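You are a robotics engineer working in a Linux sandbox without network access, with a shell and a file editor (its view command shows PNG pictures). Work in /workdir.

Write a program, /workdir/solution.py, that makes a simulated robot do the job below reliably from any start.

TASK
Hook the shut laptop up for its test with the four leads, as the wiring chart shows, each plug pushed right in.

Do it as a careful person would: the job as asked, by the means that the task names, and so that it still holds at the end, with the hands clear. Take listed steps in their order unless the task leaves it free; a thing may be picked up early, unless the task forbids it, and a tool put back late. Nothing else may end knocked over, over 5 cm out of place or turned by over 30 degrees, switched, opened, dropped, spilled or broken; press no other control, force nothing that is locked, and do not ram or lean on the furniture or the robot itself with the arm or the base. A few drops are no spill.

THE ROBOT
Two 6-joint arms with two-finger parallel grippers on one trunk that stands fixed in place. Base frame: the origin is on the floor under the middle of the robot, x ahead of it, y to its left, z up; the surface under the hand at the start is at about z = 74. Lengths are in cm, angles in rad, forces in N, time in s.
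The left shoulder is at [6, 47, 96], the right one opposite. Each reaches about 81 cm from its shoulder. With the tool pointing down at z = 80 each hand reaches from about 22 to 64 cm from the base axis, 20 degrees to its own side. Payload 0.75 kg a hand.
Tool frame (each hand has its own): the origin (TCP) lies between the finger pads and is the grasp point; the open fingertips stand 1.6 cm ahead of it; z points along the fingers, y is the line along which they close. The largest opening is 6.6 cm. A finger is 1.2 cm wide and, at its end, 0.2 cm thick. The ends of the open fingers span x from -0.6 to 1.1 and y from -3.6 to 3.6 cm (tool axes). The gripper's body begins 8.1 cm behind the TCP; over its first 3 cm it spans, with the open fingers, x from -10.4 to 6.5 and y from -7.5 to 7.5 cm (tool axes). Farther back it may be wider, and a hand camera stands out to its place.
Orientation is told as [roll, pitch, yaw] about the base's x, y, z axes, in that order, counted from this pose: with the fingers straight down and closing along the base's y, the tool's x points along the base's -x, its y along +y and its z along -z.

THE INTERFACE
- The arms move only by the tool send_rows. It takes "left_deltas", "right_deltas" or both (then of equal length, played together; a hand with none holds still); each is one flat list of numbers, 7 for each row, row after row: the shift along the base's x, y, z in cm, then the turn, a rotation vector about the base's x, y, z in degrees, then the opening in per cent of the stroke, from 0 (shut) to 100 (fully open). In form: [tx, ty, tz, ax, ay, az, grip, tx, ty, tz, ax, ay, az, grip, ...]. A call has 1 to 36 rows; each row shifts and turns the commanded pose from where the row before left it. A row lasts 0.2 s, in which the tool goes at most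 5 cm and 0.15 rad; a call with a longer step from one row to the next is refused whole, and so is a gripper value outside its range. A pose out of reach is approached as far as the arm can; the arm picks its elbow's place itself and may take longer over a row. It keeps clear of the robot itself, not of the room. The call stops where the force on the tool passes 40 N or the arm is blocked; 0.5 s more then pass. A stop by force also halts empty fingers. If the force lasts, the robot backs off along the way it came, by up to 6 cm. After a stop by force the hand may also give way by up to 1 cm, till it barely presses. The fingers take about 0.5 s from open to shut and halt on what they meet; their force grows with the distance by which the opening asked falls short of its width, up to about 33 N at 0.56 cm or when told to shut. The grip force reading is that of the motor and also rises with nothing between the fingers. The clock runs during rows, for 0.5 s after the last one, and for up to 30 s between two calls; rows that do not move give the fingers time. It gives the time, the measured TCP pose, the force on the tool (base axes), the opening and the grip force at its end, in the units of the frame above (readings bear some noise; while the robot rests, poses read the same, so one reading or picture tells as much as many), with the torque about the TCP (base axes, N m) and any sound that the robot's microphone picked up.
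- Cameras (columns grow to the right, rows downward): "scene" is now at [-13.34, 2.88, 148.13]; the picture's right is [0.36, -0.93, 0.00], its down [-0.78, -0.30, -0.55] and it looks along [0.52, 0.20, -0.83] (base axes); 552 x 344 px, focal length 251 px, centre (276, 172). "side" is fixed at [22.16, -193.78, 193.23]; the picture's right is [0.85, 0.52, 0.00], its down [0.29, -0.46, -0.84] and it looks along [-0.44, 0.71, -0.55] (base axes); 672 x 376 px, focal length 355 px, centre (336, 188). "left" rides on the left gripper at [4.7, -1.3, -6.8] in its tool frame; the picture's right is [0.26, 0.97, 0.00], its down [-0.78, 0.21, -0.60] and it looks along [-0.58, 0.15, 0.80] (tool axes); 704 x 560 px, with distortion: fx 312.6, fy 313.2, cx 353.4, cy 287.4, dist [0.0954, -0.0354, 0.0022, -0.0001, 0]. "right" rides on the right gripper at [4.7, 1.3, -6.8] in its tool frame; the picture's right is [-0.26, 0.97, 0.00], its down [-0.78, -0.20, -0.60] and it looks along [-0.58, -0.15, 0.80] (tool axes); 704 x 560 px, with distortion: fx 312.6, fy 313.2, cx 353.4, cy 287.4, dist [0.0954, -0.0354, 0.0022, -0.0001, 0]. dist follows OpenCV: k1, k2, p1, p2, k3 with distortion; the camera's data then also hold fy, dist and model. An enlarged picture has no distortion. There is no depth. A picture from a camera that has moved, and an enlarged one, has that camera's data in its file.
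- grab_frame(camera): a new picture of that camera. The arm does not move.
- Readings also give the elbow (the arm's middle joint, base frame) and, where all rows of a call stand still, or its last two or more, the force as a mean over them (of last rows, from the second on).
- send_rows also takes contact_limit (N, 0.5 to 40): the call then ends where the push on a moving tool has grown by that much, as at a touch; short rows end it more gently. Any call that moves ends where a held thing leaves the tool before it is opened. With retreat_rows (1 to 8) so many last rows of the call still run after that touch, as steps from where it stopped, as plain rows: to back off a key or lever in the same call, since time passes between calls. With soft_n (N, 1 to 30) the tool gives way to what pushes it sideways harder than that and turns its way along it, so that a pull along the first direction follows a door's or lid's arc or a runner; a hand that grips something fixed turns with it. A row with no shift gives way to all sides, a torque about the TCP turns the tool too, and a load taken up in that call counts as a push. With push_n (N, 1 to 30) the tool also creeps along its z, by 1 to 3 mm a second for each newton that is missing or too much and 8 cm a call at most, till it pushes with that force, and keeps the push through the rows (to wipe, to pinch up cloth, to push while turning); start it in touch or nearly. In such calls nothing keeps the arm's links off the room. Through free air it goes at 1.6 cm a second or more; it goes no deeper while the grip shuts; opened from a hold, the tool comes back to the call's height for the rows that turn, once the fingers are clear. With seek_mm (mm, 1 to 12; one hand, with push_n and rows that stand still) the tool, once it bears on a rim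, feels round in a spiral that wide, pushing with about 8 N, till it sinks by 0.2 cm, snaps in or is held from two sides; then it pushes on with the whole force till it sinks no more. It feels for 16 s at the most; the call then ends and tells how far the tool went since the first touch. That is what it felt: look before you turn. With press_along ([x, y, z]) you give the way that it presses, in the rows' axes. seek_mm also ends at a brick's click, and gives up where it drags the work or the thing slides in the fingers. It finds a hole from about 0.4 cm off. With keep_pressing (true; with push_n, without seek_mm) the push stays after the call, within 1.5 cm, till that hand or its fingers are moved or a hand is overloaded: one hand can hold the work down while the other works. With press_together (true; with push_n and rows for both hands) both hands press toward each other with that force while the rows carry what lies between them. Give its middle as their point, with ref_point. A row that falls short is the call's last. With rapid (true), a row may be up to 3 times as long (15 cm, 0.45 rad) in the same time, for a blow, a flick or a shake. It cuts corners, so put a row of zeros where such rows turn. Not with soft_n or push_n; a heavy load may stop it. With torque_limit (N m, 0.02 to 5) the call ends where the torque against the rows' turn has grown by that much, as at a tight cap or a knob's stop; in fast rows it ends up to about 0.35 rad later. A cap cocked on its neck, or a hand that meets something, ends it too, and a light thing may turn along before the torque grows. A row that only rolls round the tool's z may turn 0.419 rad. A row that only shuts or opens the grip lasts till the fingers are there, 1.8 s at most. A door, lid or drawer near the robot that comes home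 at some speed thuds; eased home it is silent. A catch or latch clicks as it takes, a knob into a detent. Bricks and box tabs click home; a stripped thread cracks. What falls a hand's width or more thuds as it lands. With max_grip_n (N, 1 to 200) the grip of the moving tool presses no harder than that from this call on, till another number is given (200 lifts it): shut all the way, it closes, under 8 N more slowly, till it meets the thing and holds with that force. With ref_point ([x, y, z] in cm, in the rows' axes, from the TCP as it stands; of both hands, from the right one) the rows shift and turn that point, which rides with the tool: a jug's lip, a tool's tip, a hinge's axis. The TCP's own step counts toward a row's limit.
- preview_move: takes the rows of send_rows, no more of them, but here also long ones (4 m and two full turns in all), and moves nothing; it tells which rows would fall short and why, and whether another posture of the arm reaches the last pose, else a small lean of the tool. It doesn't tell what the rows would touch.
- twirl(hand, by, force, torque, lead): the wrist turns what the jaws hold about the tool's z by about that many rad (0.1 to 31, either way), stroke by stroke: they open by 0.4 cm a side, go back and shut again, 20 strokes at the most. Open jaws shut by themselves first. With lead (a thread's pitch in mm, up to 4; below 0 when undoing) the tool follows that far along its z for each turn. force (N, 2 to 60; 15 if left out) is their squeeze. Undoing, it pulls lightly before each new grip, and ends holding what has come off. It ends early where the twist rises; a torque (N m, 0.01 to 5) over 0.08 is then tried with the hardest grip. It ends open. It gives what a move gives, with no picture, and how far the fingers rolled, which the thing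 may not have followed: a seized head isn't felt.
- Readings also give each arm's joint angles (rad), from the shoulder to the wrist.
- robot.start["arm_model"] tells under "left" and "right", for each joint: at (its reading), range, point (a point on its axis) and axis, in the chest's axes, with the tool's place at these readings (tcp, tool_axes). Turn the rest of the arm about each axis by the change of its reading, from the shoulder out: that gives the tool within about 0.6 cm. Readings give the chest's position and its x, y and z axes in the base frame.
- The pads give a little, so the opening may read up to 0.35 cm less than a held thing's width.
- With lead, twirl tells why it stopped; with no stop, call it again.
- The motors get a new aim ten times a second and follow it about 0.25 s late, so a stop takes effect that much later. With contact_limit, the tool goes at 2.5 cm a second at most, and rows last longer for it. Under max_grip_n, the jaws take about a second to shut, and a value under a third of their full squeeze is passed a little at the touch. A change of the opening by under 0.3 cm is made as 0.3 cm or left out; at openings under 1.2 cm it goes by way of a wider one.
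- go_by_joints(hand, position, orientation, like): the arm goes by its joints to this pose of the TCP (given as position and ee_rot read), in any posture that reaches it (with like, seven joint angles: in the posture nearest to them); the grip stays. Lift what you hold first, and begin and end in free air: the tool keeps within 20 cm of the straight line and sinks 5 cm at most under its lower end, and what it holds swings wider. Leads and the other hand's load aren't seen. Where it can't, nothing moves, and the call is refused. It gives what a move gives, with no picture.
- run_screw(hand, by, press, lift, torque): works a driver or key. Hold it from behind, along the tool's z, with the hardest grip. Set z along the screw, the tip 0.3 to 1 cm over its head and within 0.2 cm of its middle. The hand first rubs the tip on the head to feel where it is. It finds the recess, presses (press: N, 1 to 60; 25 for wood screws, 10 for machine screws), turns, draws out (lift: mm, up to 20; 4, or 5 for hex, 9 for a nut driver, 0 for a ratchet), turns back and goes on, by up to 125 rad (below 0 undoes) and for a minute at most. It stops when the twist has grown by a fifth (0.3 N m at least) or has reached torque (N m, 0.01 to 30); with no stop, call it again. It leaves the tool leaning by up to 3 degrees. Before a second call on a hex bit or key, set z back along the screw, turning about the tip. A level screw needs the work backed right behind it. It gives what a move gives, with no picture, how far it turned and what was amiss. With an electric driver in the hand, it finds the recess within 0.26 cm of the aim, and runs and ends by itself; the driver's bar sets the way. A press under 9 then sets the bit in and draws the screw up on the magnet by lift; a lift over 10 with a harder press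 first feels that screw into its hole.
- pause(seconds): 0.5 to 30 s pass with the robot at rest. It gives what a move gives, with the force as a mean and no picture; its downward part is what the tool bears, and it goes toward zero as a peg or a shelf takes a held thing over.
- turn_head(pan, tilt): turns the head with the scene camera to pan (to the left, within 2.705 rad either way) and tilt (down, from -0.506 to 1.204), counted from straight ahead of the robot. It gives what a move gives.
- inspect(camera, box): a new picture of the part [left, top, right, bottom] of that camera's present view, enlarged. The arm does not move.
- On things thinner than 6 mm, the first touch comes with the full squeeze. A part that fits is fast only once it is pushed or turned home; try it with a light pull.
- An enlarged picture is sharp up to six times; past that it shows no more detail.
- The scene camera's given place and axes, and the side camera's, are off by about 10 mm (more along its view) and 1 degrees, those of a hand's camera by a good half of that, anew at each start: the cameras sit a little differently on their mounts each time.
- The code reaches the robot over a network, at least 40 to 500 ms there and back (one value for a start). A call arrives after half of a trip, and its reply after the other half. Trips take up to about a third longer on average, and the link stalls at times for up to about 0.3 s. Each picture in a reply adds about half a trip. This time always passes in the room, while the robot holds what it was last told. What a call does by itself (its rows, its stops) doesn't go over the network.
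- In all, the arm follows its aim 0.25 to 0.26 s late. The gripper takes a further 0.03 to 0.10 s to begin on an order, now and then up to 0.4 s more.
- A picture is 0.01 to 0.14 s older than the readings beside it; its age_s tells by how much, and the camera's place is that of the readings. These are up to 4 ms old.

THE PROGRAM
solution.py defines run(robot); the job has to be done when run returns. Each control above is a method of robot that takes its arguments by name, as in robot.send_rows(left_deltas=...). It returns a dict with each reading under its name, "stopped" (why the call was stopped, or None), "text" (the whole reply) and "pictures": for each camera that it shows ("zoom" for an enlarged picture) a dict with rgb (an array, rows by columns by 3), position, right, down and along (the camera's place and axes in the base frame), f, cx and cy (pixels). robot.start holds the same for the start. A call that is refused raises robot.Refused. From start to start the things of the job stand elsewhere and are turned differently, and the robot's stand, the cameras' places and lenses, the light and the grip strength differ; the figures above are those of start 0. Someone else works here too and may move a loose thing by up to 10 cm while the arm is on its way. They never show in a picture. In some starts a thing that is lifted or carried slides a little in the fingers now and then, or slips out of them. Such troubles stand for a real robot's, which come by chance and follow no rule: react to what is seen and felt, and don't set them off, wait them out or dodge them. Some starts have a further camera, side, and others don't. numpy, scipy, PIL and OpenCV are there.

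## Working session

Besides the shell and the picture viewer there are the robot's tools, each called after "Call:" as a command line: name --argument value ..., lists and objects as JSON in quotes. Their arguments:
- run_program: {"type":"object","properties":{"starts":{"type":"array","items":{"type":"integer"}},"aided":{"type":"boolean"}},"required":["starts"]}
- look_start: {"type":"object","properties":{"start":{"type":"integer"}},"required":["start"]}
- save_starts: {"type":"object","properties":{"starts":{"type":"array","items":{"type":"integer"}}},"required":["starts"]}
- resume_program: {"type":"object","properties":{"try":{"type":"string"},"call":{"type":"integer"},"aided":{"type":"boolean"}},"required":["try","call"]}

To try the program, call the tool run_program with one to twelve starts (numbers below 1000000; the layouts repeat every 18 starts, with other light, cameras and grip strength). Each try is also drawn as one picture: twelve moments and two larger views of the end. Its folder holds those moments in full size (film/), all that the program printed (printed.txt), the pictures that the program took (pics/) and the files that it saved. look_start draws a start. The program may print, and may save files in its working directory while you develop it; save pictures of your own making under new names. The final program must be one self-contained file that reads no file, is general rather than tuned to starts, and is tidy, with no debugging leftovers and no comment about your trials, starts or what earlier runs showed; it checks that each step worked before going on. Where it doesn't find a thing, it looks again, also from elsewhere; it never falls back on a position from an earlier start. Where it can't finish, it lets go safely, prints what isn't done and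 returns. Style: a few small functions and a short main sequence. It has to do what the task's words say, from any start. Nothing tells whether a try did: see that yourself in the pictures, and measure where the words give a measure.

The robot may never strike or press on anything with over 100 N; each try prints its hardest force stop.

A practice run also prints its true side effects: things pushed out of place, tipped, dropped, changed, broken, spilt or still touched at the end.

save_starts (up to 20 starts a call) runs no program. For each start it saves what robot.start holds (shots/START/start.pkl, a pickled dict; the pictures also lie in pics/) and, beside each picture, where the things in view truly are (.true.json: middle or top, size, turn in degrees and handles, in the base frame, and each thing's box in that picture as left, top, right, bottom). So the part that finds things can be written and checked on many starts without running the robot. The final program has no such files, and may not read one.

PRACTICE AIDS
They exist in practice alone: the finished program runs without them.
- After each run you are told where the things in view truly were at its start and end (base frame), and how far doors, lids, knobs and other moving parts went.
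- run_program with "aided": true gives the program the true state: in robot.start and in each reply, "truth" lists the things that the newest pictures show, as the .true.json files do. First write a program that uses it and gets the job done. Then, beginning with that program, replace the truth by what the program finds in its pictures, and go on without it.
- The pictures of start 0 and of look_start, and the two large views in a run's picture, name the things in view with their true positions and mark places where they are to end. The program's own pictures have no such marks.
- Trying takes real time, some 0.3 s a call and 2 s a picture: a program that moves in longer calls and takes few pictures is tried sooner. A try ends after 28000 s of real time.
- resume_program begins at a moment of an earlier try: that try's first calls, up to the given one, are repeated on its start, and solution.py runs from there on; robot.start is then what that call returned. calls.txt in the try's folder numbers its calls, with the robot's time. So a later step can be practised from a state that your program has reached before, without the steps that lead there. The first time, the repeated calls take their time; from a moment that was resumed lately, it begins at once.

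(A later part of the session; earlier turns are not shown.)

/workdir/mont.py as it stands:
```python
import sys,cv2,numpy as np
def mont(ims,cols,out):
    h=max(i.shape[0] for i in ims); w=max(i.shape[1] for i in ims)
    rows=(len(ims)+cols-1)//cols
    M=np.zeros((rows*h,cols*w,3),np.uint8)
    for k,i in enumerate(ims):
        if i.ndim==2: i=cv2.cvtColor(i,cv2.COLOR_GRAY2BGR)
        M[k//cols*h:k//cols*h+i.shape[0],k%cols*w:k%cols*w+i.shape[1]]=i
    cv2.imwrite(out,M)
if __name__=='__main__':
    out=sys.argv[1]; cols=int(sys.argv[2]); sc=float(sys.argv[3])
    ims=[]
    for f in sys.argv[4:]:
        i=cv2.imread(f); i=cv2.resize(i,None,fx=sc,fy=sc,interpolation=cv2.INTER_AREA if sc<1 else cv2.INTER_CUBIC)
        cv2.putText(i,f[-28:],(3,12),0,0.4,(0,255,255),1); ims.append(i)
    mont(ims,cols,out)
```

Call:
run_program --starts '[108,109,110,111,112,113,114,115,116,117,118,119]' --aided false

```text
start 108: the program ran to its end; ended at 547 s after 533 calls; force stops 0; side effects: none; picture: runs/032_start108/film.png
truly, at the start (base frame, cm): black power lead middle [29.6, 41.2, 75.1]; black power plug middle [32.1, 26.4, 75.4], turned -180.0 degrees; black power plug middle [27.1, 26.4, 75.4], turned -180.0 degrees; yellow network lead middle [39.0, 42.9, 75.1]; yellow network plug middle [41.5, 29.8, 75.4], turned -180.0 degrees; yellow network plug middle [36.5, 29.8, 75.4], turned -180.0 degrees; blue data lead middle [39.0, -22.9, 75.0]; blue data plug middle [41.5, -9.9, 75.3], turned 0.0 degrees; blue data plug middle [36.5, -9.9, 75.3], turned 0.0 degrees; red video lead middle [29.6, -21.1, 75.0]; red video plug middle [32.1, -6.4, 75.3], turned 0.0 degrees; red video plug middle [27.1, -6.4, 75.3], turned 0.0 degrees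; shut laptop middle [46.8, 10.0, 78.7], turned -90.0 degrees; network switch middle [51.6, 32.6, 77.7], turned -90.0 degrees; beige work board middle [40.8, 10.0, 76.0], turned -90.0 degrees; drive dock middle [51.6, -12.6, 80.7], turned -90.0 degrees
truly, at the end (base frame, cm): black power lead middle [28.1, 33.3, 76.0]; black power plug middle [36.1, 18.2, 78.1], turned -90.0 degrees; yellow network lead middle [29.5, 25.5, 76.3]; yellow network plug middle [36.2, 12.8, 78.1], turned -91.0 degrees; blue data lead middle [29.4, -4.6, 76.3]; blue data plug middle [45.3, -10.1, 78.3], turned -90.0 degrees; blue data plug middle [36.1, 7.4, 78.2], turned -90.0 degrees; red video lead middle [28.8, -15.3, 76.0]; red video plug middle [45.3, -28.8, 78.3], turned -91.0 degrees; red video plug middle [36.0, 2.0, 78.1], turned -89.0 degrees; power unit middle [51.8, 46.6, 78.1], turned -90.0 degrees
All eight plugs are home.

start 109: the program ran to its end; ended at 865 s after 567 calls; force stops 0; side effects: none; picture: runs/032_start109/film.png
truly, at the start (base frame, cm): black power lead middle [28.3, 27.3, 75.1]; black power plug middle [30.9, 12.6, 75.4], turned -180.0 degrees; black power plug middle [25.9, 12.6, 75.4], turned -180.0 degrees; yellow network lead middle [37.7, 29.1, 75.1]; yellow network plug middle [40.3, 16.0, 75.4], turned -180.0 degrees; yellow network plug middle [35.3, 15.9, 75.4], turned -180.0 degrees; blue data lead middle [38.2, -36.7, 75.0]; blue data plug middle [40.6, -23.7, 75.3], turned 0.0 degrees; blue data plug middle [35.6, -23.8, 75.3], turned 0.0 degrees; red video lead middle [28.8, -35.0, 75.0]; red video plug middle [31.2, -20.3, 75.3], turned 0.0 degrees; red video plug middle [26.2, -20.3, 75.3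], turned 0.0 degrees; network switch middle [50.4, 18.9, 77.7], turned -90.0 degrees; shut laptop middle [45.8, -3.7, 78.7], turned -90.0 degrees; beige work board middle [39.8, -3.8, 76.0], turned -90.0 degrees; drive dock middle [50.7, -26.3, 80.7], turned -90.0 degrees
truly, at the end (base frame, cm): black power lead middle [27.0, 19.5, 75.9]; black power plug middle [35.0, 4.3, 78.1], turned -91.0 degrees; yellow network lead middle [28.4, 11.6, 76.2]; yellow network plug middle [35.3, -1.1, 78.1], turned -91.0 degrees; blue data lead middle [28.5, -18.6, 76.3]; blue data plug middle [44.6, -23.9, 78.3], turned -90.0 degrees; blue data plug middle [35.1, -6.6, 78.1], turned -88.0 degrees; red video lead middle [28.0, -29.1, 76.0]; red video plug middle [44.7, -42.6, 78.3], turned -91.0 degrees; red video plug middle [35.2, -11.9, 78.1], turned -89.0 degrees; test monitor middle [51.1, -40.2, 82.1], turned -90.0 degrees
All eight plugs are home.

start 110: the program ran to its end; ended at 539 s after 523 calls; force stops 0; side effects: none; picture: runs/032_start110/film.png
truly, at the start (base frame, cm): black power lead middle [28.2, 37.5, 75.1]; black power plug middle [30.7, 22.8, 75.4], turned -180.0 degrees; black power plug middle [25.7, 22.8, 75.4], turned -180.0 degrees; yellow network lead middle [37.6, 39.2, 75.1]; yellow network plug middle [40.1, 26.1, 75.4], turned -180.0 degrees; yellow network plug middle [35.1, 26.1, 75.4], turned -180.0 degrees; blue data lead middle [37.7, -26.5, 75.0]; blue data plug middle [40.2, -13.6, 75.3], turned 0.0 degrees; blue data plug middle [35.2, -13.6, 75.3], turned 0.0 degrees; red video lead middle [28.3, -24.8, 75.0]; red video plug middle [30.8, -10.1, 75.3], turned 0.0 degrees; red video plug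 middle [25.8, -10.1, 75.3], turned 0.0 degrees; network switch middle [50.2, 29.0, 77.7], turned -90.0 degrees; shut laptop middle [45.4, 6.4, 78.7], turned -90.0 degrees; beige work board middle [39.4, 6.4, 76.0], turned -90.0 degrees; wiring chart middle [63.9, 7.9, 88.7], turned -91.0 degrees
truly, at the end (base frame, cm): black power lead middle [26.5, 29.6, 75.9]; black power plug middle [43.7, 40.4, 78.6], turned -89.0 degrees; black power plug middle [34.6, 14.4, 78.1], turned -91.0 degrees; yellow network lead middle [28.0, 21.9, 76.3]; yellow network plug middle [44.0, 28.9, 78.3], turned -89.0 degrees; yellow network plug middle [34.8, 9.0, 78.1], turned -90.0 degrees; blue data lead middle [27.9, -8.4, 76.3]; blue data plug middle [43.9, -13.9, 78.3], turned -90.0 degrees; blue data plug middle [34.6, 3.6, 78.2], turned -89.0 degrees; red video lead middle [27.4, -18.9, 76.0]; red video plug middle [44.0, -32.5, 78.3], turned -90.0 degrees; red video plug middle [34.6, -1.8, 78.1], turned -89.0 degrees; power unit middle [50.2, 42.9, 78.1], turned -90.0 degrees
All eight plugs are home.

start 111: the program ran to its end; ended at 686 s after 600 calls; force stops 0; side effects: none; picture: runs/032_start111/film.png
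truly, at the start (base frame, cm): black power lead middle [38.6, 44.0, 75.1]; black power plug middle [41.0, 29.3, 75.4], turned 180.0 degrees; black power plug middle [36.0, 29.3, 75.4], turned 180.0 degrees; yellow network lead middle [48.0, 45.7, 75.1]; yellow network plug middle [50.4, 32.5, 75.4], turned 180.0 degrees; yellow network plug middle [45.4, 32.6, 75.4], turned 180.0 degrees; blue data lead middle [47.5, -20.1, 75.0]; blue data plug middle [50.1, -7.2, 75.3], turned 0.0 degrees; blue data plug middle [45.1, -7.1, 75.3], turned 0.0 degrees; red video lead middle [38.1, -18.3, 75.0]; red video plug middle [40.7, -3.6, 75.3], turned 0.0 degrees; red video plug middle [35.7, -3.6, 75.3], turned 0.0 degrees; shut laptop middle [55.5, 12.7, 78.7], turned -90.0 degrees; drive dock middle [60.2, -9.9, 80.7], turned -90.0 degrees; beige work board middle [49.5, 12.8, 76.0], turned -90.0 degrees; test monitor middle [60.1, -23.8, 82.1], turned -90.0 degrees
truly, at the end (base frame, cm): black power lead middle [37.0, 36.1, 75.9]; black power plug middle [44.9, 20.9, 78.1], turned -91.0 degrees; yellow network lead middle [38.4, 28.4, 76.3]; yellow network plug middle [45.1, 15.5, 78.1], turned -91.0 degrees; blue data lead middle [38.1, -1.7, 76.3]; blue data plug middle [44.9, 10.1, 78.2], turned -90.0 degrees; red video lead middle [37.4, -12.5, 76.0]; red video plug middle [53.9, -26.1, 78.3], turned -91.0 degrees; red video plug middle [44.8, 4.6, 78.1], turned -88.0 degrees
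All eight plugs are home.

start 112: the program ran to its end; ended at 552 s after 504 calls; force stops 0; side effects: none; picture: runs/032_start112/film.png
truly, at the start (base frame, cm): black power lead middle [29.0, 32.0, 75.1]; black power plug middle [31.4, 17.2, 75.4], turned 180.0 degrees; black power plug middle [26.4, 17.2, 75.4], turned 180.0 degrees; yellow network lead middle [38.4, 33.6, 75.1]; yellow network plug middle [40.8, 20.5, 75.4], turned 180.0 degrees; yellow network plug middle [35.8, 20.5, 75.4], turned 180.0 degrees; blue data lead middle [38.0, -32.1, 75.0]; blue data plug middle [40.6, -19.2, 75.3], turned 0.0 degrees; blue data plug middle [35.6, -19.2, 75.3], turned 0.0 degrees; red video lead middle [28.6, -30.4, 75.0]; red video plug middle [31.2, -15.7, 75.3], turned 0.0 degrees; red video plug middle [26.2, -15.6, 75.3], turned 0.0 degrees; shut laptop middle [46.0, 0.7, 78.7], turned -90.0 degrees; network switch middle [51.0, 23.3, 77.7], turned -90.0 degrees; drive dock middle [50.7, -21.9, 80.7], turned -90.0 degrees; beige work board middle [40.0, 0.7, 76.0], turned -90.0 degrees
truly, at the end (base frame, cm): black power lead middle [27.4, 24.1, 75.9]; black power plug middle [35.3, 8.9, 78.1], turned -91.0 degrees; yellow network lead middle [28.7, 16.3, 76.3]; yellow network plug middle [44.9, 23.3, 78.3], turned -90.0 degrees; yellow network plug middle [35.4, 3.5, 78.1], turned -91.0 degrees; blue data lead middle [28.4, -13.8, 76.4]; blue data plug middle [44.3, -19.4, 78.3], turned -92.0 degrees; blue data plug middle [35.2, -2.0, 78.2], turned -90.0 degrees; red video lead middle [27.8, -24.6, 76.0]; red video plug middle [44.3, -38.2, 78.3], turned -91.0 degrees; red video plug middle [35.2, -7.4, 78.1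], turned -89.0 degrees; power unit middle [51.2, 37.2, 78.1], turned -90.0 degrees; test monitor middle [50.8, -35.8, 82.1], turned -90.0 degrees
All eight plugs are home.

start 113: the program ran to its end; ended at 701 s after 536 calls; force stops 0; side effects: none; picture: runs/032_start113/film.png
truly, at the start (base frame, cm): black power lead middle [34.0, 26.3, 75.1]; black power plug middle [36.6, 11.6, 75.4], turned -180.0 degrees; black power plug middle [31.6, 11.6, 75.4], turned -180.0 degrees; yellow network lead middle [43.4, 28.1, 75.1]; yellow network plug middle [46.0, 15.0, 75.4], turned -180.0 degrees; yellow network plug middle [41.0, 15.0, 75.4], turned -180.0 degrees; blue data lead middle [43.8, -37.7, 75.0]; blue data plug middle [46.2, -24.7, 75.3], turned 0.0 degrees; blue data plug middle [41.2, -24.7, 75.3], turned 0.0 degrees; red video lead middle [34.4, -36.0, 75.0]; red video plug middle [36.8, -21.3, 75.3], turned 0.0 degrees; red video plug middle [31.8, -21.3, 75.3], turned 0.0 degrees; shut laptop middle [51.4, -4.7, 78.7], turned -90.0 degrees; beige work board middle [45.4, -4.7, 76.0], turned -90.0 degrees; network switch middle [56.0, 17.9, 77.7], turned -90.0 degrees; drive dock middle [56.3, -27.3, 80.7], turned -90.0 degrees
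truly, at the end (base frame, cm): black power lead middle [32.5, 18.4, 75.9]; black power plug middle [40.6, 3.3, 78.1], turned -90.0 degrees; yellow network lead middle [34.0, 10.7, 76.2]; yellow network plug middle [40.8, -2.0, 78.1], turned -91.0 degrees; blue data lead middle [34.1, -19.5, 76.3]; blue data plug middle [50.1, -24.9, 78.3], turned -90.0 degrees; blue data plug middle [40.7, -7.5, 78.1], turned -90.0 degrees; red video lead middle [33.5, -30.1, 76.0]; red video plug middle [50.2, -43.6, 78.3], turned -91.0 degrees; red video plug middle [40.7, -12.9, 78.1], turned -89.0 degrees
All eight plugs are home.

start 114: the program ran to its end; ended at 575 s after 517 calls; force stops 0; side effects: none; picture: runs/032_start114/film.png
truly, at the start (base frame, cm): black power lead middle [29.3, 34.2, 75.1]; black power plug middle [31.8, 19.5, 75.4], turned -180.0 degrees; black power plug middle [26.8, 19.5, 75.4], turned -180.0 degrees; yellow network lead middle [38.7, 36.0, 75.1]; yellow network plug middle [41.2, 22.8, 75.4], turned -180.0 degrees; yellow network plug middle [36.2, 22.8, 75.4], turned -180.0 degrees; blue data lead middle [38.8, -29.8, 75.0]; blue data plug middle [41.3, -16.9, 75.3], turned 0.0 degrees; blue data plug middle [36.3, -16.9, 75.3], turned 0.0 degrees; red video lead middle [29.4, -28.1, 75.0]; red video plug middle [31.9, -13.4, 75.3], turned 0.0 degrees; red video plug middle [26.9, -13.4, 75.3], turned 0.0 degrees; drive dock middle [51.4, -19.5, 80.7], turned -90.0 degrees; shut laptop middle [46.5, 3.1, 78.7], turned -90.0 degrees; test monitor middle [51.4, -33.4, 82.1], turned -90.0 degrees; beige work board middle [40.5, 3.1, 76.0], turned -90.0 degrees
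truly, at the end (base frame, cm): black power lead middle [27.7, 26.3, 75.9]; black power plug middle [35.7, 11.2, 78.1], turned -91.0 degrees; yellow network lead middle [29.1, 18.4, 76.3]; yellow network plug middle [45.2, 25.7, 78.3], turned -89.0 degrees; yellow network plug middle [35.9, 5.8, 78.1], turned -91.0 degrees; blue data lead middle [29.1, -11.7, 76.4]; blue data plug middle [45.1, -17.1, 78.3], turned -90.0 degrees; blue data plug middle [35.7, 0.3, 78.2], turned -89.0 degrees; red video lead middle [28.5, -22.2, 76.0]; red video plug middle [45.1, -35.8, 78.3], turned -91.0 degrees; red video plug middle [35.7, -5.1, 78.1], turned -89.0 degrees; power unit middle [51.5, 39.6, 78.1], turned -90.0 degrees; test monitor middle [51.5, -33.4, 82.1], turned -90.0 degrees
All eight plugs are home.

start 115: the program ran to its end; ended at 626 s after 612 calls; force stops 1, the hardest at 40 N; side effects: none; picture: runs/032_start115/film.png
truly, at the start (base frame, cm): black power lead middle [34.0, 38.4, 75.1]; black power plug middle [36.5, 23.7, 75.4], turned 180.0 degrees; black power plug middle [31.5, 23.7, 75.4], turned 180.0 degrees; yellow network lead middle [43.4, 40.1, 75.1]; yellow network plug middle [45.9, 26.9, 75.4], turned 180.0 degrees; yellow network plug middle [40.9, 27.0, 75.4], turned 180.0 degrees; blue data lead middle [43.1, -25.7, 75.0]; blue data plug middle [45.6, -12.8, 75.3], turned 0.0 degrees; blue data plug middle [40.6, -12.7, 75.3], turned 0.0 degrees; red video lead middle [33.7, -23.9, 75.0]; red video plug middle [36.3, -9.2, 75.3], turned 0.0 degrees; red video plug middle [31.3, -9.2, 75.3], turned 0.0 degrees; network switch middle [56.0, 29.7, 77.7], turned -90.0 degrees; shut laptop middle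 [51.1, 7.2, 78.7], turned -90.0 degrees; beige work board middle [45.1, 7.2, 76.0], turned -90.0 degrees; power unit middle [56.1, 43.6, 78.1], turned -90.0 degrees
truly, at the end (base frame, cm): black power lead middle [32.4, 30.5, 75.9]; black power plug middle [49.8, 41.3, 78.6], turned -89.0 degrees; black power plug middle [40.3, 15.3, 78.1], turned -91.0 degrees; yellow network lead middle [33.8, 22.8, 76.2]; yellow network plug middle [49.9, 29.8, 78.3], turned -90.0 degrees; yellow network plug middle [40.5, 10.0, 78.1], turned -91.0 degrees; blue data lead middle [33.4, -7.3, 76.3]; blue data plug middle [49.4, -12.9, 78.3], turned -92.0 degrees; blue data plug middle [40.3, 4.5, 78.1], turned -90.0 degrees; red video lead middle [32.9, -18.0, 76.0]; red video plug middle [49.4, -31.7, 78.3], turned -91.0 degrees; red video plug middle [40.2, -0.9, 78.1], turned -89.0 degrees; power unit middle [56.3, 43.7, 78.1], turned -90.0 degrees
the right arm was stopped: stopped in row 3 (right hand): the force on the tool passed its limit at 40 N (the readings are from after the stop); the commanded pose is now the measured one
All eight plugs are home.

start 116: the program ran to its end; ended at 727 s after 640 calls; force stops 0; side effects: none; picture: runs/032_start116/film.png
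truly, at the start (base frame, cm): black power lead middle [42.9, 20.0, 75.1]; black power plug middle [45.6, 5.3, 75.4], turned -179.0 degrees; black power plug middle [40.6, 5.2, 75.4], turned -179.0 degrees; yellow network lead middle [52.3, 21.8, 75.1]; yellow network plug middle [54.9, 8.7, 75.4], turned -179.0 degrees; yellow network plug middle [49.9, 8.7, 75.4], turned -179.0 degrees; blue data lead middle [53.1, -43.9, 75.0]; blue data plug middle [55.5, -31.0, 75.3], turned 1.0 degrees; blue data plug middle [50.5, -31.0, 75.3], turned 1.0 degrees; red video lead middle [43.7, -42.3, 75.0]; red video plug middle [46.0, -27.6, 75.3], turned 1.0 degrees; red video plug middle [41.0, -27.6, 75.3], turned 1.0 degrees; network switch middle [65.0, 11.7, 77.7], turned -89.0 degrees; shut laptop middle [60.5, -10.9, 78.7], turned -89.0 degrees; beige work board middle [54.5, -11.0, 76.0], turned -89.0 degrees; power unit middle [64.8, 25.6, 78.1], turned -89.0 degrees
truly, at the end (base frame, cm): black power lead middle [41.5, 12.2, 75.9]; black power plug middle [49.6, -3.0, 78.1], turned -91.0 degrees; yellow network lead middle [43.0, 4.4, 76.2]; yellow network plug middle [58.9, 11.7, 78.3], turned -89.0 degrees; yellow network plug middle [49.9, -8.4, 78.1], turned -90.0 degrees; blue data lead middle [43.2, -25.8, 76.2]; blue data plug middle [59.2, -31.1, 78.3], turned -90.0 degrees; blue data plug middle [49.8, -13.8, 78.1], turned -89.0 degrees; red video lead middle [42.8, -36.4, 76.0]; red video plug middle [59.5, -49.8, 78.3], turned -90.0 degrees; red video plug middle [49.8, -19.2, 78.1], turned -89.0 degrees
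All eight plugs are home.

start 117: the program ran to its end; ended at 925 s after 627 calls; force stops 0; side effects: none; picture: runs/032_start117/film.png
truly, at the start (base frame, cm): black power lead middle [34.2, 42.2, 75.1]; black power plug middle [36.7, 27.5, 75.4], turned -180.0 degrees; black power plug middle [31.7, 27.4, 75.4], turned -180.0 degrees; yellow network lead middle [43.6, 43.9, 75.1]; yellow network plug middle [46.1, 30.8, 75.4], turned -180.0 degrees; yellow network plug middle [41.1, 30.8, 75.4], turned -180.0 degrees; blue data lead middle [43.7, -21.9, 75.0]; blue data plug middle [46.1, -8.9, 75.3], turned 0.0 degrees; blue data plug middle [41.1, -8.9, 75.3], turned 0.0 degrees; red video lead middle [34.3, -20.1, 75.0]; red video plug middle [36.7, -5.4, 75.3], turned 0.0 degrees; red video plug middle [31.7, -5.4, 75.3], turned 0.0 degrees; drive dock middle [56.3, -11.5, 80.7], turned -90.0 degrees; shut laptop middle [51.4, 11.0, 78.7], turned -90.0 degrees; beige work board middle [45.4, 11.0, 76.0], turned -90.0 degrees; test monitor middle [56.3, -25.4, 82.1], turned -90.0 degrees
truly, at the end (base frame, cm): black power lead middle [32.8, 34.3, 75.9]; black power plug middle [50.0, 45.1, 78.6], turned -89.0 degrees; black power plug middle [40.8, 19.1, 78.1], turned -91.0 degrees; yellow network lead middle [34.2, 26.5, 76.3]; yellow network plug middle [50.3, 33.6, 78.3], turned -89.0 degrees; yellow network plug middle [41.0, 13.7, 78.1], turned -91.0 degrees; blue data lead middle [34.1, -3.7, 76.4]; blue data plug middle [50.1, -9.2, 78.3], turned -90.0 degrees; blue data plug middle [40.8, 8.3, 78.2], turned -90.0 degrees; red video lead middle [33.5, -14.3, 76.0]; red video plug middle [50.1, -27.8,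 78.3], turned -92.0 degrees; red video plug middle [40.8, 2.8, 78.1], turned -88.0 degrees; power unit middle [56.5, 47.5, 78.1], turned -90.0 degrees
All eight plugs are home.

start 118: the program ran to its end; ended at 2572 s after 1884 calls; force stops 0; side effects: none; picture: runs/032_start118/film.png
truly, at the start (base frame, cm): black power lead middle [44.0, 26.0, 75.1]; black power plug middle [46.6, 11.3, 75.4], turned -180.0 degrees; black power plug middle [41.6, 11.2, 75.4], turned -180.0 degrees; yellow network lead middle [53.4, 27.8, 75.1]; yellow network plug middle [56.0, 14.6, 75.4], turned -180.0 degrees; yellow network plug middle [51.0, 14.6, 75.4], turned -180.0 degrees; blue data lead middle [53.8, -38.0, 75.0]; blue data plug middle [56.2, -25.1, 75.3], turned 0.0 degrees; blue data plug middle [51.2, -25.1, 75.3], turned 0.0 degrees; red video lead middle [44.4, -36.3, 75.0]; red video plug middle [46.8, -21.6, 75.3], turned 0.0 degrees; red video plug middle [41.8, -21.7, 75.3], turned 0.0 degrees; shut laptop middle [61.4, -5.1, 78.7], turned -90.0 degrees; beige work board middle [55.4, -5.1, 76.0], turned -90.0 degrees; drive dock middle [66.3, -27.6, 80.7], turned -90.0 degrees; network switch middle [66.0, 17.6, 77.7], turned -90.0 degrees
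truly, at the end (base frame, cm): black power lead middle [43.9, 18.2, 75.9]; black power plug middle [51.8, 3.1, 78.1], turned -92.0 degrees; yellow network lead middle [43.3, 12.2, 75.5]; yellow network plug middle [43.9, -4.9, 75.4], turned -140.0 degrees; blue data lead middle [44.9, -19.7, 76.2]; blue data plug middle [60.9, -25.3, 78.3], turned -92.0 degrees; blue data plug middle [51.7, -7.9, 78.1], turned -88.0 degrees; red video lead middle [44.2, -30.3, 76.0]; red video plug middle [60.8, -44.0, 78.3], turned -93.0 degrees; red video plug middle [51.6, -13.3, 78.1], turned -87.0 degrees
the plug is not home in PORT 2
the plug is not home in PORT 2
the plug is not home in PORT 2
the plug is not home in PORT 2
the plug is not home in PORT 2
the plug is not home in PORT 2
the plug is not home in PORT 2
the plug is not home in PORT 2
the plug is not home in PORT 2
the plug does not go into PORT 2
the plug is not home in PORT 2
the plug is not home in PORT 2
the plug is not home in PORT 2
the plug is not home in PORT 2
the plug is not home in PORT 2
Not done: PORT 2, laptop NETWORK

start 119: the program ran to its end; ended at 640 s after 547 calls; force stops 0; side effects: none; picture: runs/032_start119/film.png
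truly, at the start (base frame, cm): black power lead middle [34.6, 26.2, 75.1]; black power plug middle [37.1, 11.4, 75.4], turned -180.0 degrees; black power plug middle [32.1, 11.4, 75.4], turned 180.0 degrees; yellow network lead middle [44.0, 27.9, 75.1]; yellow network plug middle [46.5, 14.8, 75.4], turned 180.0 degrees; yellow network plug middle [41.5, 14.8, 75.4], turned -180.0 degrees; blue data lead middle [44.0, -37.9, 75.0]; blue data plug middle [46.5, -25.0, 75.3], turned 0.0 degrees; blue data plug middle [41.5, -25.0, 75.3], turned 0.0 degrees; red video lead middle [34.6, -36.2, 75.0]; red video plug middle [37.1, -21.5, 75.3], turned 0.0 degrees; red video plug middle [32.1, -21.5, 75.3], turned 0.0 degrees; network switch middle [56.6, 17.6, 77.7], turned -90.0 degrees; shut laptop middle [51.8, -5.0, 78.7], turned -90.0 degrees; beige work board middle [45.8, -5.0, 76.0], turned -90.0 degrees; power unit middle [56.6, 31.5, 78.1], turned -90.0 degrees
truly, at the end (base frame, cm): black power lead middle [33.0, 18.3, 75.9]; black power plug middle [50.3, 29.1, 78.6], turned -89.0 degrees; black power plug middle [41.0, 3.1, 78.1], turned -91.0 degrees; yellow network lead middle [34.4, 10.5, 76.3]; yellow network plug middle [50.5, 17.6, 78.3], turned -88.0 degrees; yellow network plug middle [41.2, -2.3, 78.1], turned -91.0 degrees; blue data lead middle [34.3, -19.7, 76.4]; blue data plug middle [50.3, -25.2, 78.3], turned -90.0 degrees; blue data plug middle [41.0, -7.8, 78.2], turned -89.0 degrees; red video lead middle [33.7, -30.2, 76.0]; red video plug middle [50.3, -43.9, 78.3], turned -91.0 degrees; red video plug middle [41.0, -13.2, 78.1], turned -89.0 degrees
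All eight plugs are home.
```

```bash
cd /workdir; python3 summ.py runs/032_start118 runs/032_start115 | cut -c1-330
```

```text
##### runs/032_start118 board [58.79 -6.59 75.13] -0.0051970
[9] laptop POWER: L 0.14/30 {[42] few edges} L5 0:.86(-9,49) 2~:.82(-1,28) {[58] pm 0.59} 2~:.85 6:.73 8:.61 14:.43 20:.32 25:-.10* => -0.10
[73] 19 V: L 0.25/18 {[106] pm 0.46} L3 0:.89 4:.61 8:.37 14:.16(1,9) 20:-.16* => -0.17
[129] laptop VIDEO: R 0.25/18 L3 0:.76 2~:.66 8:.47 14:.32 20:-.09* => -0.04
[171] IN 2: R 0.25/18 L4 0:.78 4:.67 8:.61 14:.47 20:-.04* => -0.00
[215] PORT 2: L 0.19/24 L4 0:1.10 8:.68 14:.31(1,-10) 20:.03* =>  0.14 {[261] !! the plug is not home in PORT 2}
[261] PORT 2: {[268] seat [-0.03  0.04 -0.06| 1.4 -0.5  1.7]} 8:.13(2,-9) 14:.13(2,-9) 20:.13(2,-9) 25:.14(2,-9) 29:.10(2,-9) =>  0.15 {[288] !! the plug is not home in PORT 2}
[288] PORT 2: {[295] seat [-0.04  0.04 -0.05| 1.3 -0.1  1.5]} 8:.16(3,-10) 14:.15(2,-9) 20:.16(3,-10) 25:.16(3,-9) 29:.15(2,-9) 32:.10 =>  0.16 {[319] !! the plug is not home in PORT 2}
[319] PORT 2: {[326] seat [-0.02  0.06 -0.07| 1.3  0.1  1.4]} 8:.16(7,-10) 14:.15(5,-10) 20:.15(5,-9) 25:.15(5,-9) 29:.11(4,-10) =>  0.16 {[348] !! the plug is not home in PORT 2}
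[348] PORT 2: {[355] seat [-0.04  0.06 -0.06| 1.4 -0.1  1.6]} 8:.15(4,-9) 14:.14(5,-9) 20:.15(4,-9) 25:.15(4,-9) 29:.11(4,-9) =>  0.14 {[379] !! the plug is not home in PORT 2}
[379] laptop NETWORK: L 0.25/18 {[399] relay [-12.     0.     0.65] -40.39510454479288}
[399] laptop NETWORK: L 0.18/24 {[420] pm 0.43} {held 1.4 [-0.28  0.04 -0.13|-0.1 -1.6 -1.0]} {[421] relay [-12.     2.     0.65] -24.694422007765578}
[421] laptop NETWORK: L 0.22/24 {[442] relay [-12.     0.     0.65] -24.2468949061062}
[442] laptop NETWORK: L 0.18/30 {[467] relay [-12.     0.     0.65] -25.34747780371269}
[467] laptop NETWORK: L 0.18/30 {[492] relay [-12.     0.     0.65] -25.7691530639921}
[492] DATA: R 0.25/18 L3 0:.79(-11,5) 2~:.72 2~:.67 8:.46 14:.21 20:-.06* => -0.07
[536] laptop DATA: R 0.23/24 L3 0:.79(13,14) 2~:.73 8:.59 14:.39 20:.30 25:-.09* => -0.06
[591] PORT 2: {[598] seat [ 0.00  0.06 -0.07| 1.4  0.0  0.7]} 8:.12 14:.13(3,-9) 20:.13(4,-9) 25:.13(3,-9) 29:.11(4,-9) =>  0.14 {[618] !! the plug is not home in PORT 2}
[618] PORT 2: {[625] seat [-0.04  0.06 -0.05| 1.3 -0.0  1.5]} 8:.12(3,-9) 14:.12(4,-9) 20:.13(4,-9) 25:.14(4,-9) 29:.11(2,-9) =>  0.16 {[645] !! the plug is not home in PORT 2}
[645] PORT 2: {[652] seat [-0.04  0.03 -0.05| 1.4 -1.1  1.9]} 8:.11(3,-9) 14:.11 20:.12(2,-9) 25:.12(2,-9) 29:.13(2,-9) 8:.13(2,-9) 14:.14(1,-9) 20:.14(1,-9) 25:.15(1,-9) 29:.11(1,-9) =>  0.15 {[684] !! the plug is not home in PORT 2}
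[684] PORT 2: {[691] seat [-0.01  0.04 -0.08| 1.4 -0.1  1.1]} 8:.14(5,-9) 14:.13(4,-9) 20:.13(4,-9) 25:.13(3,-10) 29:.08(4,-14) =>  0.17 {[713] !! the plug is not home in PORT 2}
[713] PORT 2: <PORT 2 0.97 0.20> {[720] seat [ 0.03  0.06 -0.10| 1.3 -1.1  0.9]} 8:.16(6,-10) 14:.16(5,-10) 20:.16(5,-9) 25:.16(4,-9) 29:.10(3,-21) 8:.13(1,-9) 14:.14(1,-9) 20:.14(1,-9) 25:.14(2,-9) 29:.12(1,-9) 8:.14(1,-9) 14:.14(1,-9) 20:.15(1,-9) 25:.14(1,-9) 29:.13 8:.14(2,-9) 14:.14(2,-9) 20:.14(2,-9) 25:.14(3,-9) 29:.13 {[
[774] laptop NETWORK: L 0.18/30 {[791] relay [-12.     0.     0.65] -27.950044273336058}
[791] laptop NETWORK: L 0.17/30 {[808] relay [-12.     0.     0.65] -25.951928823392016}
[808] laptop NETWORK: L 0.16/30 {[825] relay [-12.     0.     0.65] -26.114539953367803}
[825] laptop NETWORK: L 0.17/30 {[850] relay [-12.     0.     0.65] -26.267453008125564}
[850] laptop NETWORK: L 0.17/30 {[875] relay [-12.     0.     0.65] -25.272177209944168}
[888] PORT 2: {[895] seat [-0.01  0.05 -0.06| 1.3  0.1  1.0]} 8:.09 14:.09 20:.09 25:.10 29:.10(4,-9) =>  0.15 {[915] !! the plug is not home in PORT 2}
[915] PORT 2: {[922] seat [-0.02  0.06 -0.07| 1.2  0.0  1.2]} 8:.12(4,-9) 14:.12(4,-9) 20:.13(4,-9) 25:.13(4,-9) 29:.13(4,-9) 32:.09 =>  0.15 {[944] !! the plug is not home in PORT 2}
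[944] PORT 2: {[951] seat [-0.04  0.06 -0.05| 1.5 -0.3  1.6]} 8:.13(3,-9) 14:.13 20:.13(3,-9) 25:.14(3,-9) 29:.09(2,-16) =>  0.17 {[971] !! the plug is not home in PORT 2}
[971] PORT 2: {[978] seat [-0.04  0.06 -0.06| 1.3 -0.1  1.3]} 8:.16(1,-10) 14:.14(3,-9) 20:.15(3,-9) 25:.15(3,-9) 29:.12(2,-9) =>  0.17 {[1000] !! the plug is not home in PORT 2}
[1000] PORT 2: {[1007] seat [-0.02  0.03 -0.06| 1.4 -0.8  2.2]} 8:.13(2,-9) 14:.13(2,-9) 20:.13(2,-9) 25:.14(1,-9) 29:.08(1,-17) =>  0.16 {[1027] !! the plug is not home in PORT 2}
[1027] laptop NETWORK: L 0.17/30 {[1052] relay [-12.     0.     0.65] -27.19330204813175}
[1052] laptop NETWORK: L 0.16/30 {[1071] relay [-12.     0.     0.65] -25.91845869692545}
[1071] laptop NETWORK: L 0.15/30 {[1088] relay [-12.     0.     0.65] -25.745165643336616}
[1088] laptop NETWORK: L 0.16/30 {[1113] relay [-12.     0.     0.65] -25.834036411392354}
[1113] laptop NETWORK: L 0.16/30 {[1142] relay [-12.     0.     0.65] -25.710087523796936} <lPOWER 1.00 0.13> {[1155] !! Not done: PORT 2, laptop NETWORK}
##### runs/032_start115 board [43.87  7.07 78.87] 0.01060413
 mount [0.99, 1.0, 1.0] [np.float64(0.02), np.float64(0.0), np.float64(0.15)]
[9] laptop POWER: L 0.25/18 L6 0:.79 8:.47 14:.29 20:-.13* => -0.16
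[66] 19 V: L 0.25/18 {[95] pm 0.48} L3 0:.85 2~:.78 8:.59 14:.41 20:.02* => -0.04
[116] laptop VIDEO: R 0.25/18 L3 0:.79(-10,2) 2~:.76(-9,1) 2~:.73 2~:.68 8:.59 14:.57 20:.35 25:.34(-2,-13) {[166] !! the right arm was stopped: stopped in row 3 (right hand):} 8:.34(-3,-13) 14:.34(-4,-13) 20:-.05* => -0.02
[178] IN 2: R 0.25/18 L3 0:.84(-12,12) 2~:.74 8:.45 14:-.06* => -0.01
[218] PORT 2: L 0.25/18 L3 0:1.28(22,16) 2~:1.06(-9,-2) 2~:.86 8:.54 14:.02* =>  0.01
[260] laptop NETWORK: L 0.25/18 L3 0:.98 8:.51 14:.15 20:-.05 25:-.06 29:-.06 => -0.04
[306] DATA: R 0.25/18 L5 0:.74 2~:.56 8:.41 14:.00* => -0.02
[354] laptop DATA: R 0.14/24 L3 0:.77 2~:.62 8:.42 14:-.09* => -0.02 {[409] !! All eight plugs are home.}
```

View /workdir/runs/032_start118/film.png

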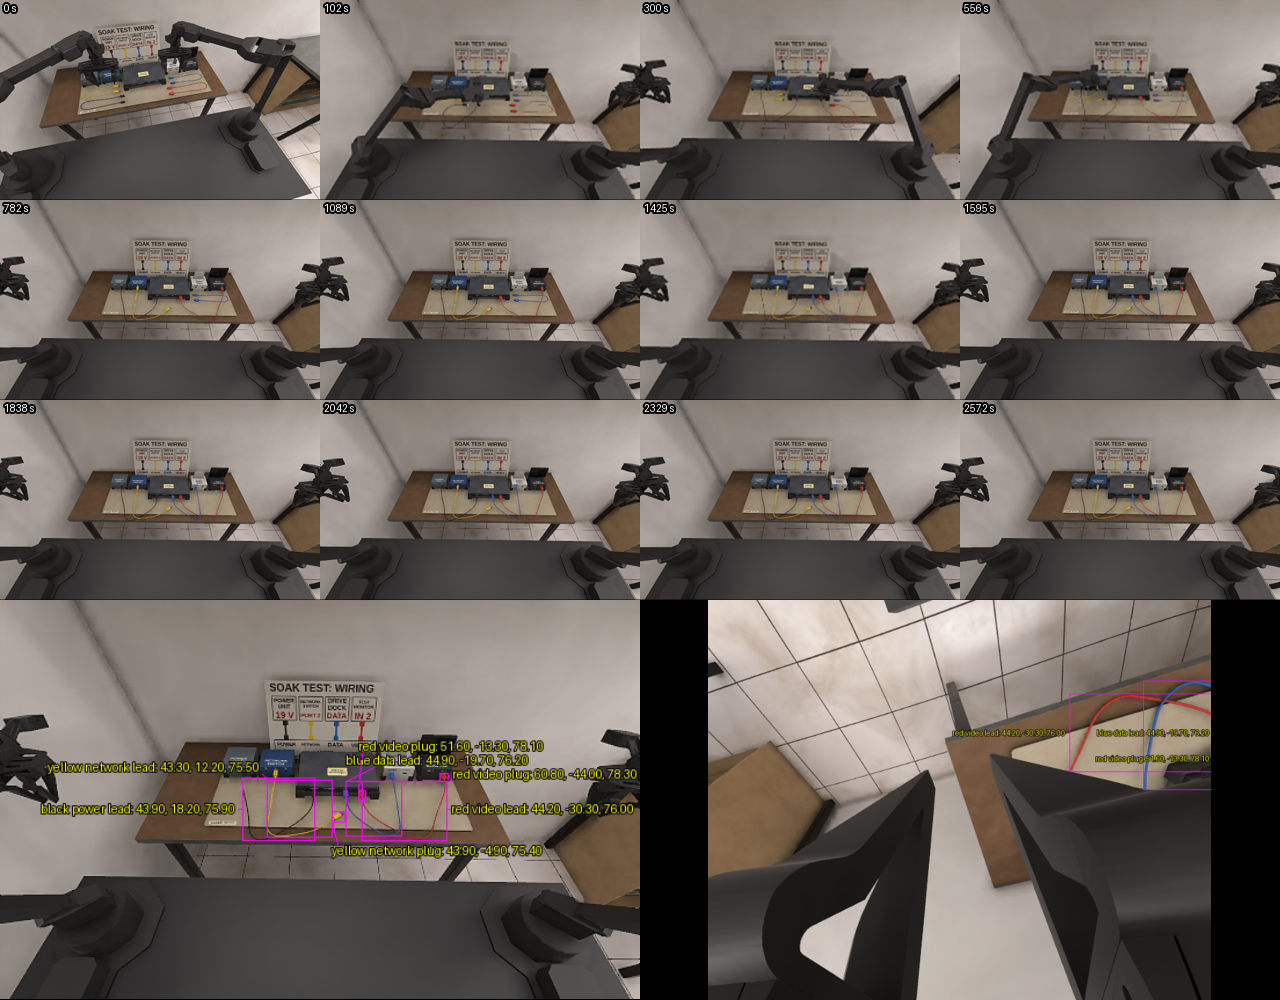

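```bash
cd /workdir; d=runs/032_start118; awk '/^\[215\] ==/{f=1} /^\[288\] ==/{f=0} f' $d/log.txt | cut -c1-170; ls $d | grep -E '^t(25[5-9]|26[0-9])' | tr '\n' ' '; awk '/^\[379\] ==/{f=1} /^\[492\] ==/{f=0} f' $d/log.txt | grep -v found | cut -c1-170
```

```text
[215] == PORT 2
[218] socket PORT 2 0.32 [ 0.17  0.02 -0.00|-0.0 -0.5 -0.2]
[222] found 0.92 0.92 [ 0.47 18.5 ]
[223] found 0.96 1.00 [-4.66 18.49]
[224] found 0.95 1.00 [ 0.63 18.53]
[225] found 0.97 1.00 [-4.45 18.5 ]
[225] loose [([-4.4, 18.5, 0.6], -90), ([0.6, 18.5, 0.6], -88)]
[225] way left 0.19 23.99999999999997
[237] pick [-0.06  0.20 -0.14| 0.1 -0.3  0.5]
[239]    plug match 0.69
[239] held 1.37 [-0.21  0.04 -0.12| 0.2 -0.2  0.7]
[243] line [ 1.84  0.09 -0.02| 0.2  0.3 -0.4]
[245] line [ 1.00 -0.01 -0.04| 0.2 -0.3 -0.3]
[247] line [ 0.53  0.03  0.12|-0.0 -0.1  0.0]
[249] line [ 0.45  0.00 -0.08|-0.1 -0.1  0.1]
[251] push [0. 0. 0.] 1.10 [-0.20 -0.06  0.03|-0.0  1.3 -0.2] [-4.36, 3.24, 0.64] {}
[253] push [ 8.  0. -1.] 0.68 [-0.62 -0.02 -0.01| 0.2  1.0 -0.1] [-8.22, 1.45, -0.08] {}
[255] push [14.  0. -1.] 0.31 [-0.99  0.01 -0.10| 0.1  1.1  0.4] [-15.76, 2.98, 0.74] {}
[257] push [20.  0. -1.] 0.03 [-1.27  0.01 -0.04| 0.1 -0.6  0.3] [-25.94, 5.02, 3.22] {'heard': 'snap'}
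[261] released [ 0.14  0.02 -0.10| 0.4 -1.1  0.1]
[261] !! the plug is not home in PORT 2
[261] == PORT 2
[264] socket PORT 2 0.97 [-0.04  0.00 -0.01| 0.1  0.1  0.7]
[268] seat [-0.03  0.04 -0.06| 1.4 -0.5  1.7]
[272] pick [-0.04 -0.03  0.00| 0.1 -0.3  0.4]
[274] held 1.4 [-0.01 -0.01  0.01| 0.3  0.1  0.5]
[276] push [ 8.  0. -1.] 0.13 [-1.17  0.02 -0.09|-0.0 -0.1  0.2] [-13.52, 3.9, 4.54] {}
[278] push [14.  0. -1.] 0.13 [-1.17  0.02 -0.09|-0.1 -0.1 -0.1] [-17.74, 3.33, 2.96] {}
[280] push [20.  0. -1.] 0.13 [-1.17  0.02 -0.09|-0.3 -0.2 -0.1] [-19.51, -0.14, 3.38] {}
[282] push [25.  0. -1.] 0.14 [-1.16  0.02 -0.09|-0.3 -0.3 -0.1] [-23.45, -0.59, 1.16] {}
[284] push [29.  0. -1.] 0.10 [-1.20  0.02 -0.09| 0.3 -0.3  0.1] [-25.94, -1.04, 1.23] {}
[288] released [ 0.15  0.03 -0.11| 0.4 -0.7  0.0]
[288] !! the plug is not home in PORT 2
t255_plug.jpg t256_locate.jpg t257_plug.jpg t258_locate.jpg t259_plug.jpg t260_locate.jpg t261_plug.jpg t262_board.jpg t263_zoom.jpg t264_socket.jpg t265_locate.jpg t266_plug.jpg t267_locate.jpg t268_plug.jpg t269_locate.jpg [379] == laptop NETWORK
[382] socket laptop NETWORK 0.33 [-0.02 -0.01 -0.00| 0.0 -0.0  0.2]
[387] loose [([-4.4, 18.4, 0.6], -82)]
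[387] way left 0.25 17.999999999999986
[391]    plug match 0.70
[397] pick [ 0.02  0.08 -0.00| 0.1 -0.5  0.3]
[399] held 1.4 [-0.11  0.02  0.02| 0.4 -0.1  0.3]
[399] relay [-12.     0.     0.65] -40.39510454479288
[399] == laptop NETWORK
[402] socket laptop NETWORK 0.33 [-0.02 -0.01 -0.00| 0.0 -0.0  0.2]
[406] loose [([-12.1, -0.3, 0.6], -50)]
[406] way left 0.18 23.99999999999997
[410]    plug match 0.69
[418] pick [-0.11  0.12 -0.24| 0.1  0.2 -0.2]
[420]    plug match 0.43
[421]    plug match 0.69
[421] held 1.4 [-0.28  0.04 -0.13|-0.1 -1.6 -1.0]
[421] relay [-12.     2.     0.65] -24.694422007765578
[421] == laptop NETWORK
[424] socket laptop NETWORK 0.33 [-0.02 -0.01 -0.00| 0.0 -0.0  0.2]
[428] loose [([-12.1, 1.0, 0.6], -50)]
[428] way left 0.22 23.99999999999997
[430]    plug match 0.69
[440] pick [-0.09  0.03 -0.18| 0.2  0.1  0.2]
[442]    plug match 0.63
[442] held 1.4 [-0.12  0.07 -0.12|-0.0  0.2  0.2]
[442] relay [-12.     0.     0.65] -24.2468949061062
[442] == laptop NETWORK
[445] socket laptop NETWORK 0.33 [-0.02 -0.01 -0.00| 0.0 -0.0  0.3]
[457] loose [([-12.1, -0.7, 0.7], -52)]
[457] way left 0.18 29.99999999999999
[459]    plug match 0.68
[461]    plug match 0.69
[465] pick [ 0.01 -0.02 -0.10| 0.2  0.1 -0.2]
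[467]    plug match 0.64
[467] held 1.37 [-0.01  0.05 -0.06|-0.0  0.3 -0.1]
[467] relay [-12.     0.     0.65] -25.34747780371269
[467] == laptop NETWORK
[470] socket laptop NETWORK 0.33 [-0.02 -0.01 -0.00| 0.0 -0.0  0.2]
[482] loose [([-12.1, -0.8, 0.7], -52)]
[482] way left 0.18 29.99999999999999
[486]    plug match 0.69
[490] pick [-0.01 -0.05 -0.11| 0.3 -0.0 -0.1]
[492] held 1.37 [-0.02  0.06 -0.12| 0.2  0.7 -0.1]
[492] relay [-12.     0.     0.65] -25.7691530639921
```

```bash
cd /workdir; d=runs/032_start118; python3 mont.py v/a.png 3 0.85 $d/t256_locate.jpg $d/t257_plug.jpg $d/t261_plug.jpg $d/t267_locate.jpg $d/t268_plug.jpg $d/t276_plug.jpg
```

```text
(no output)
```

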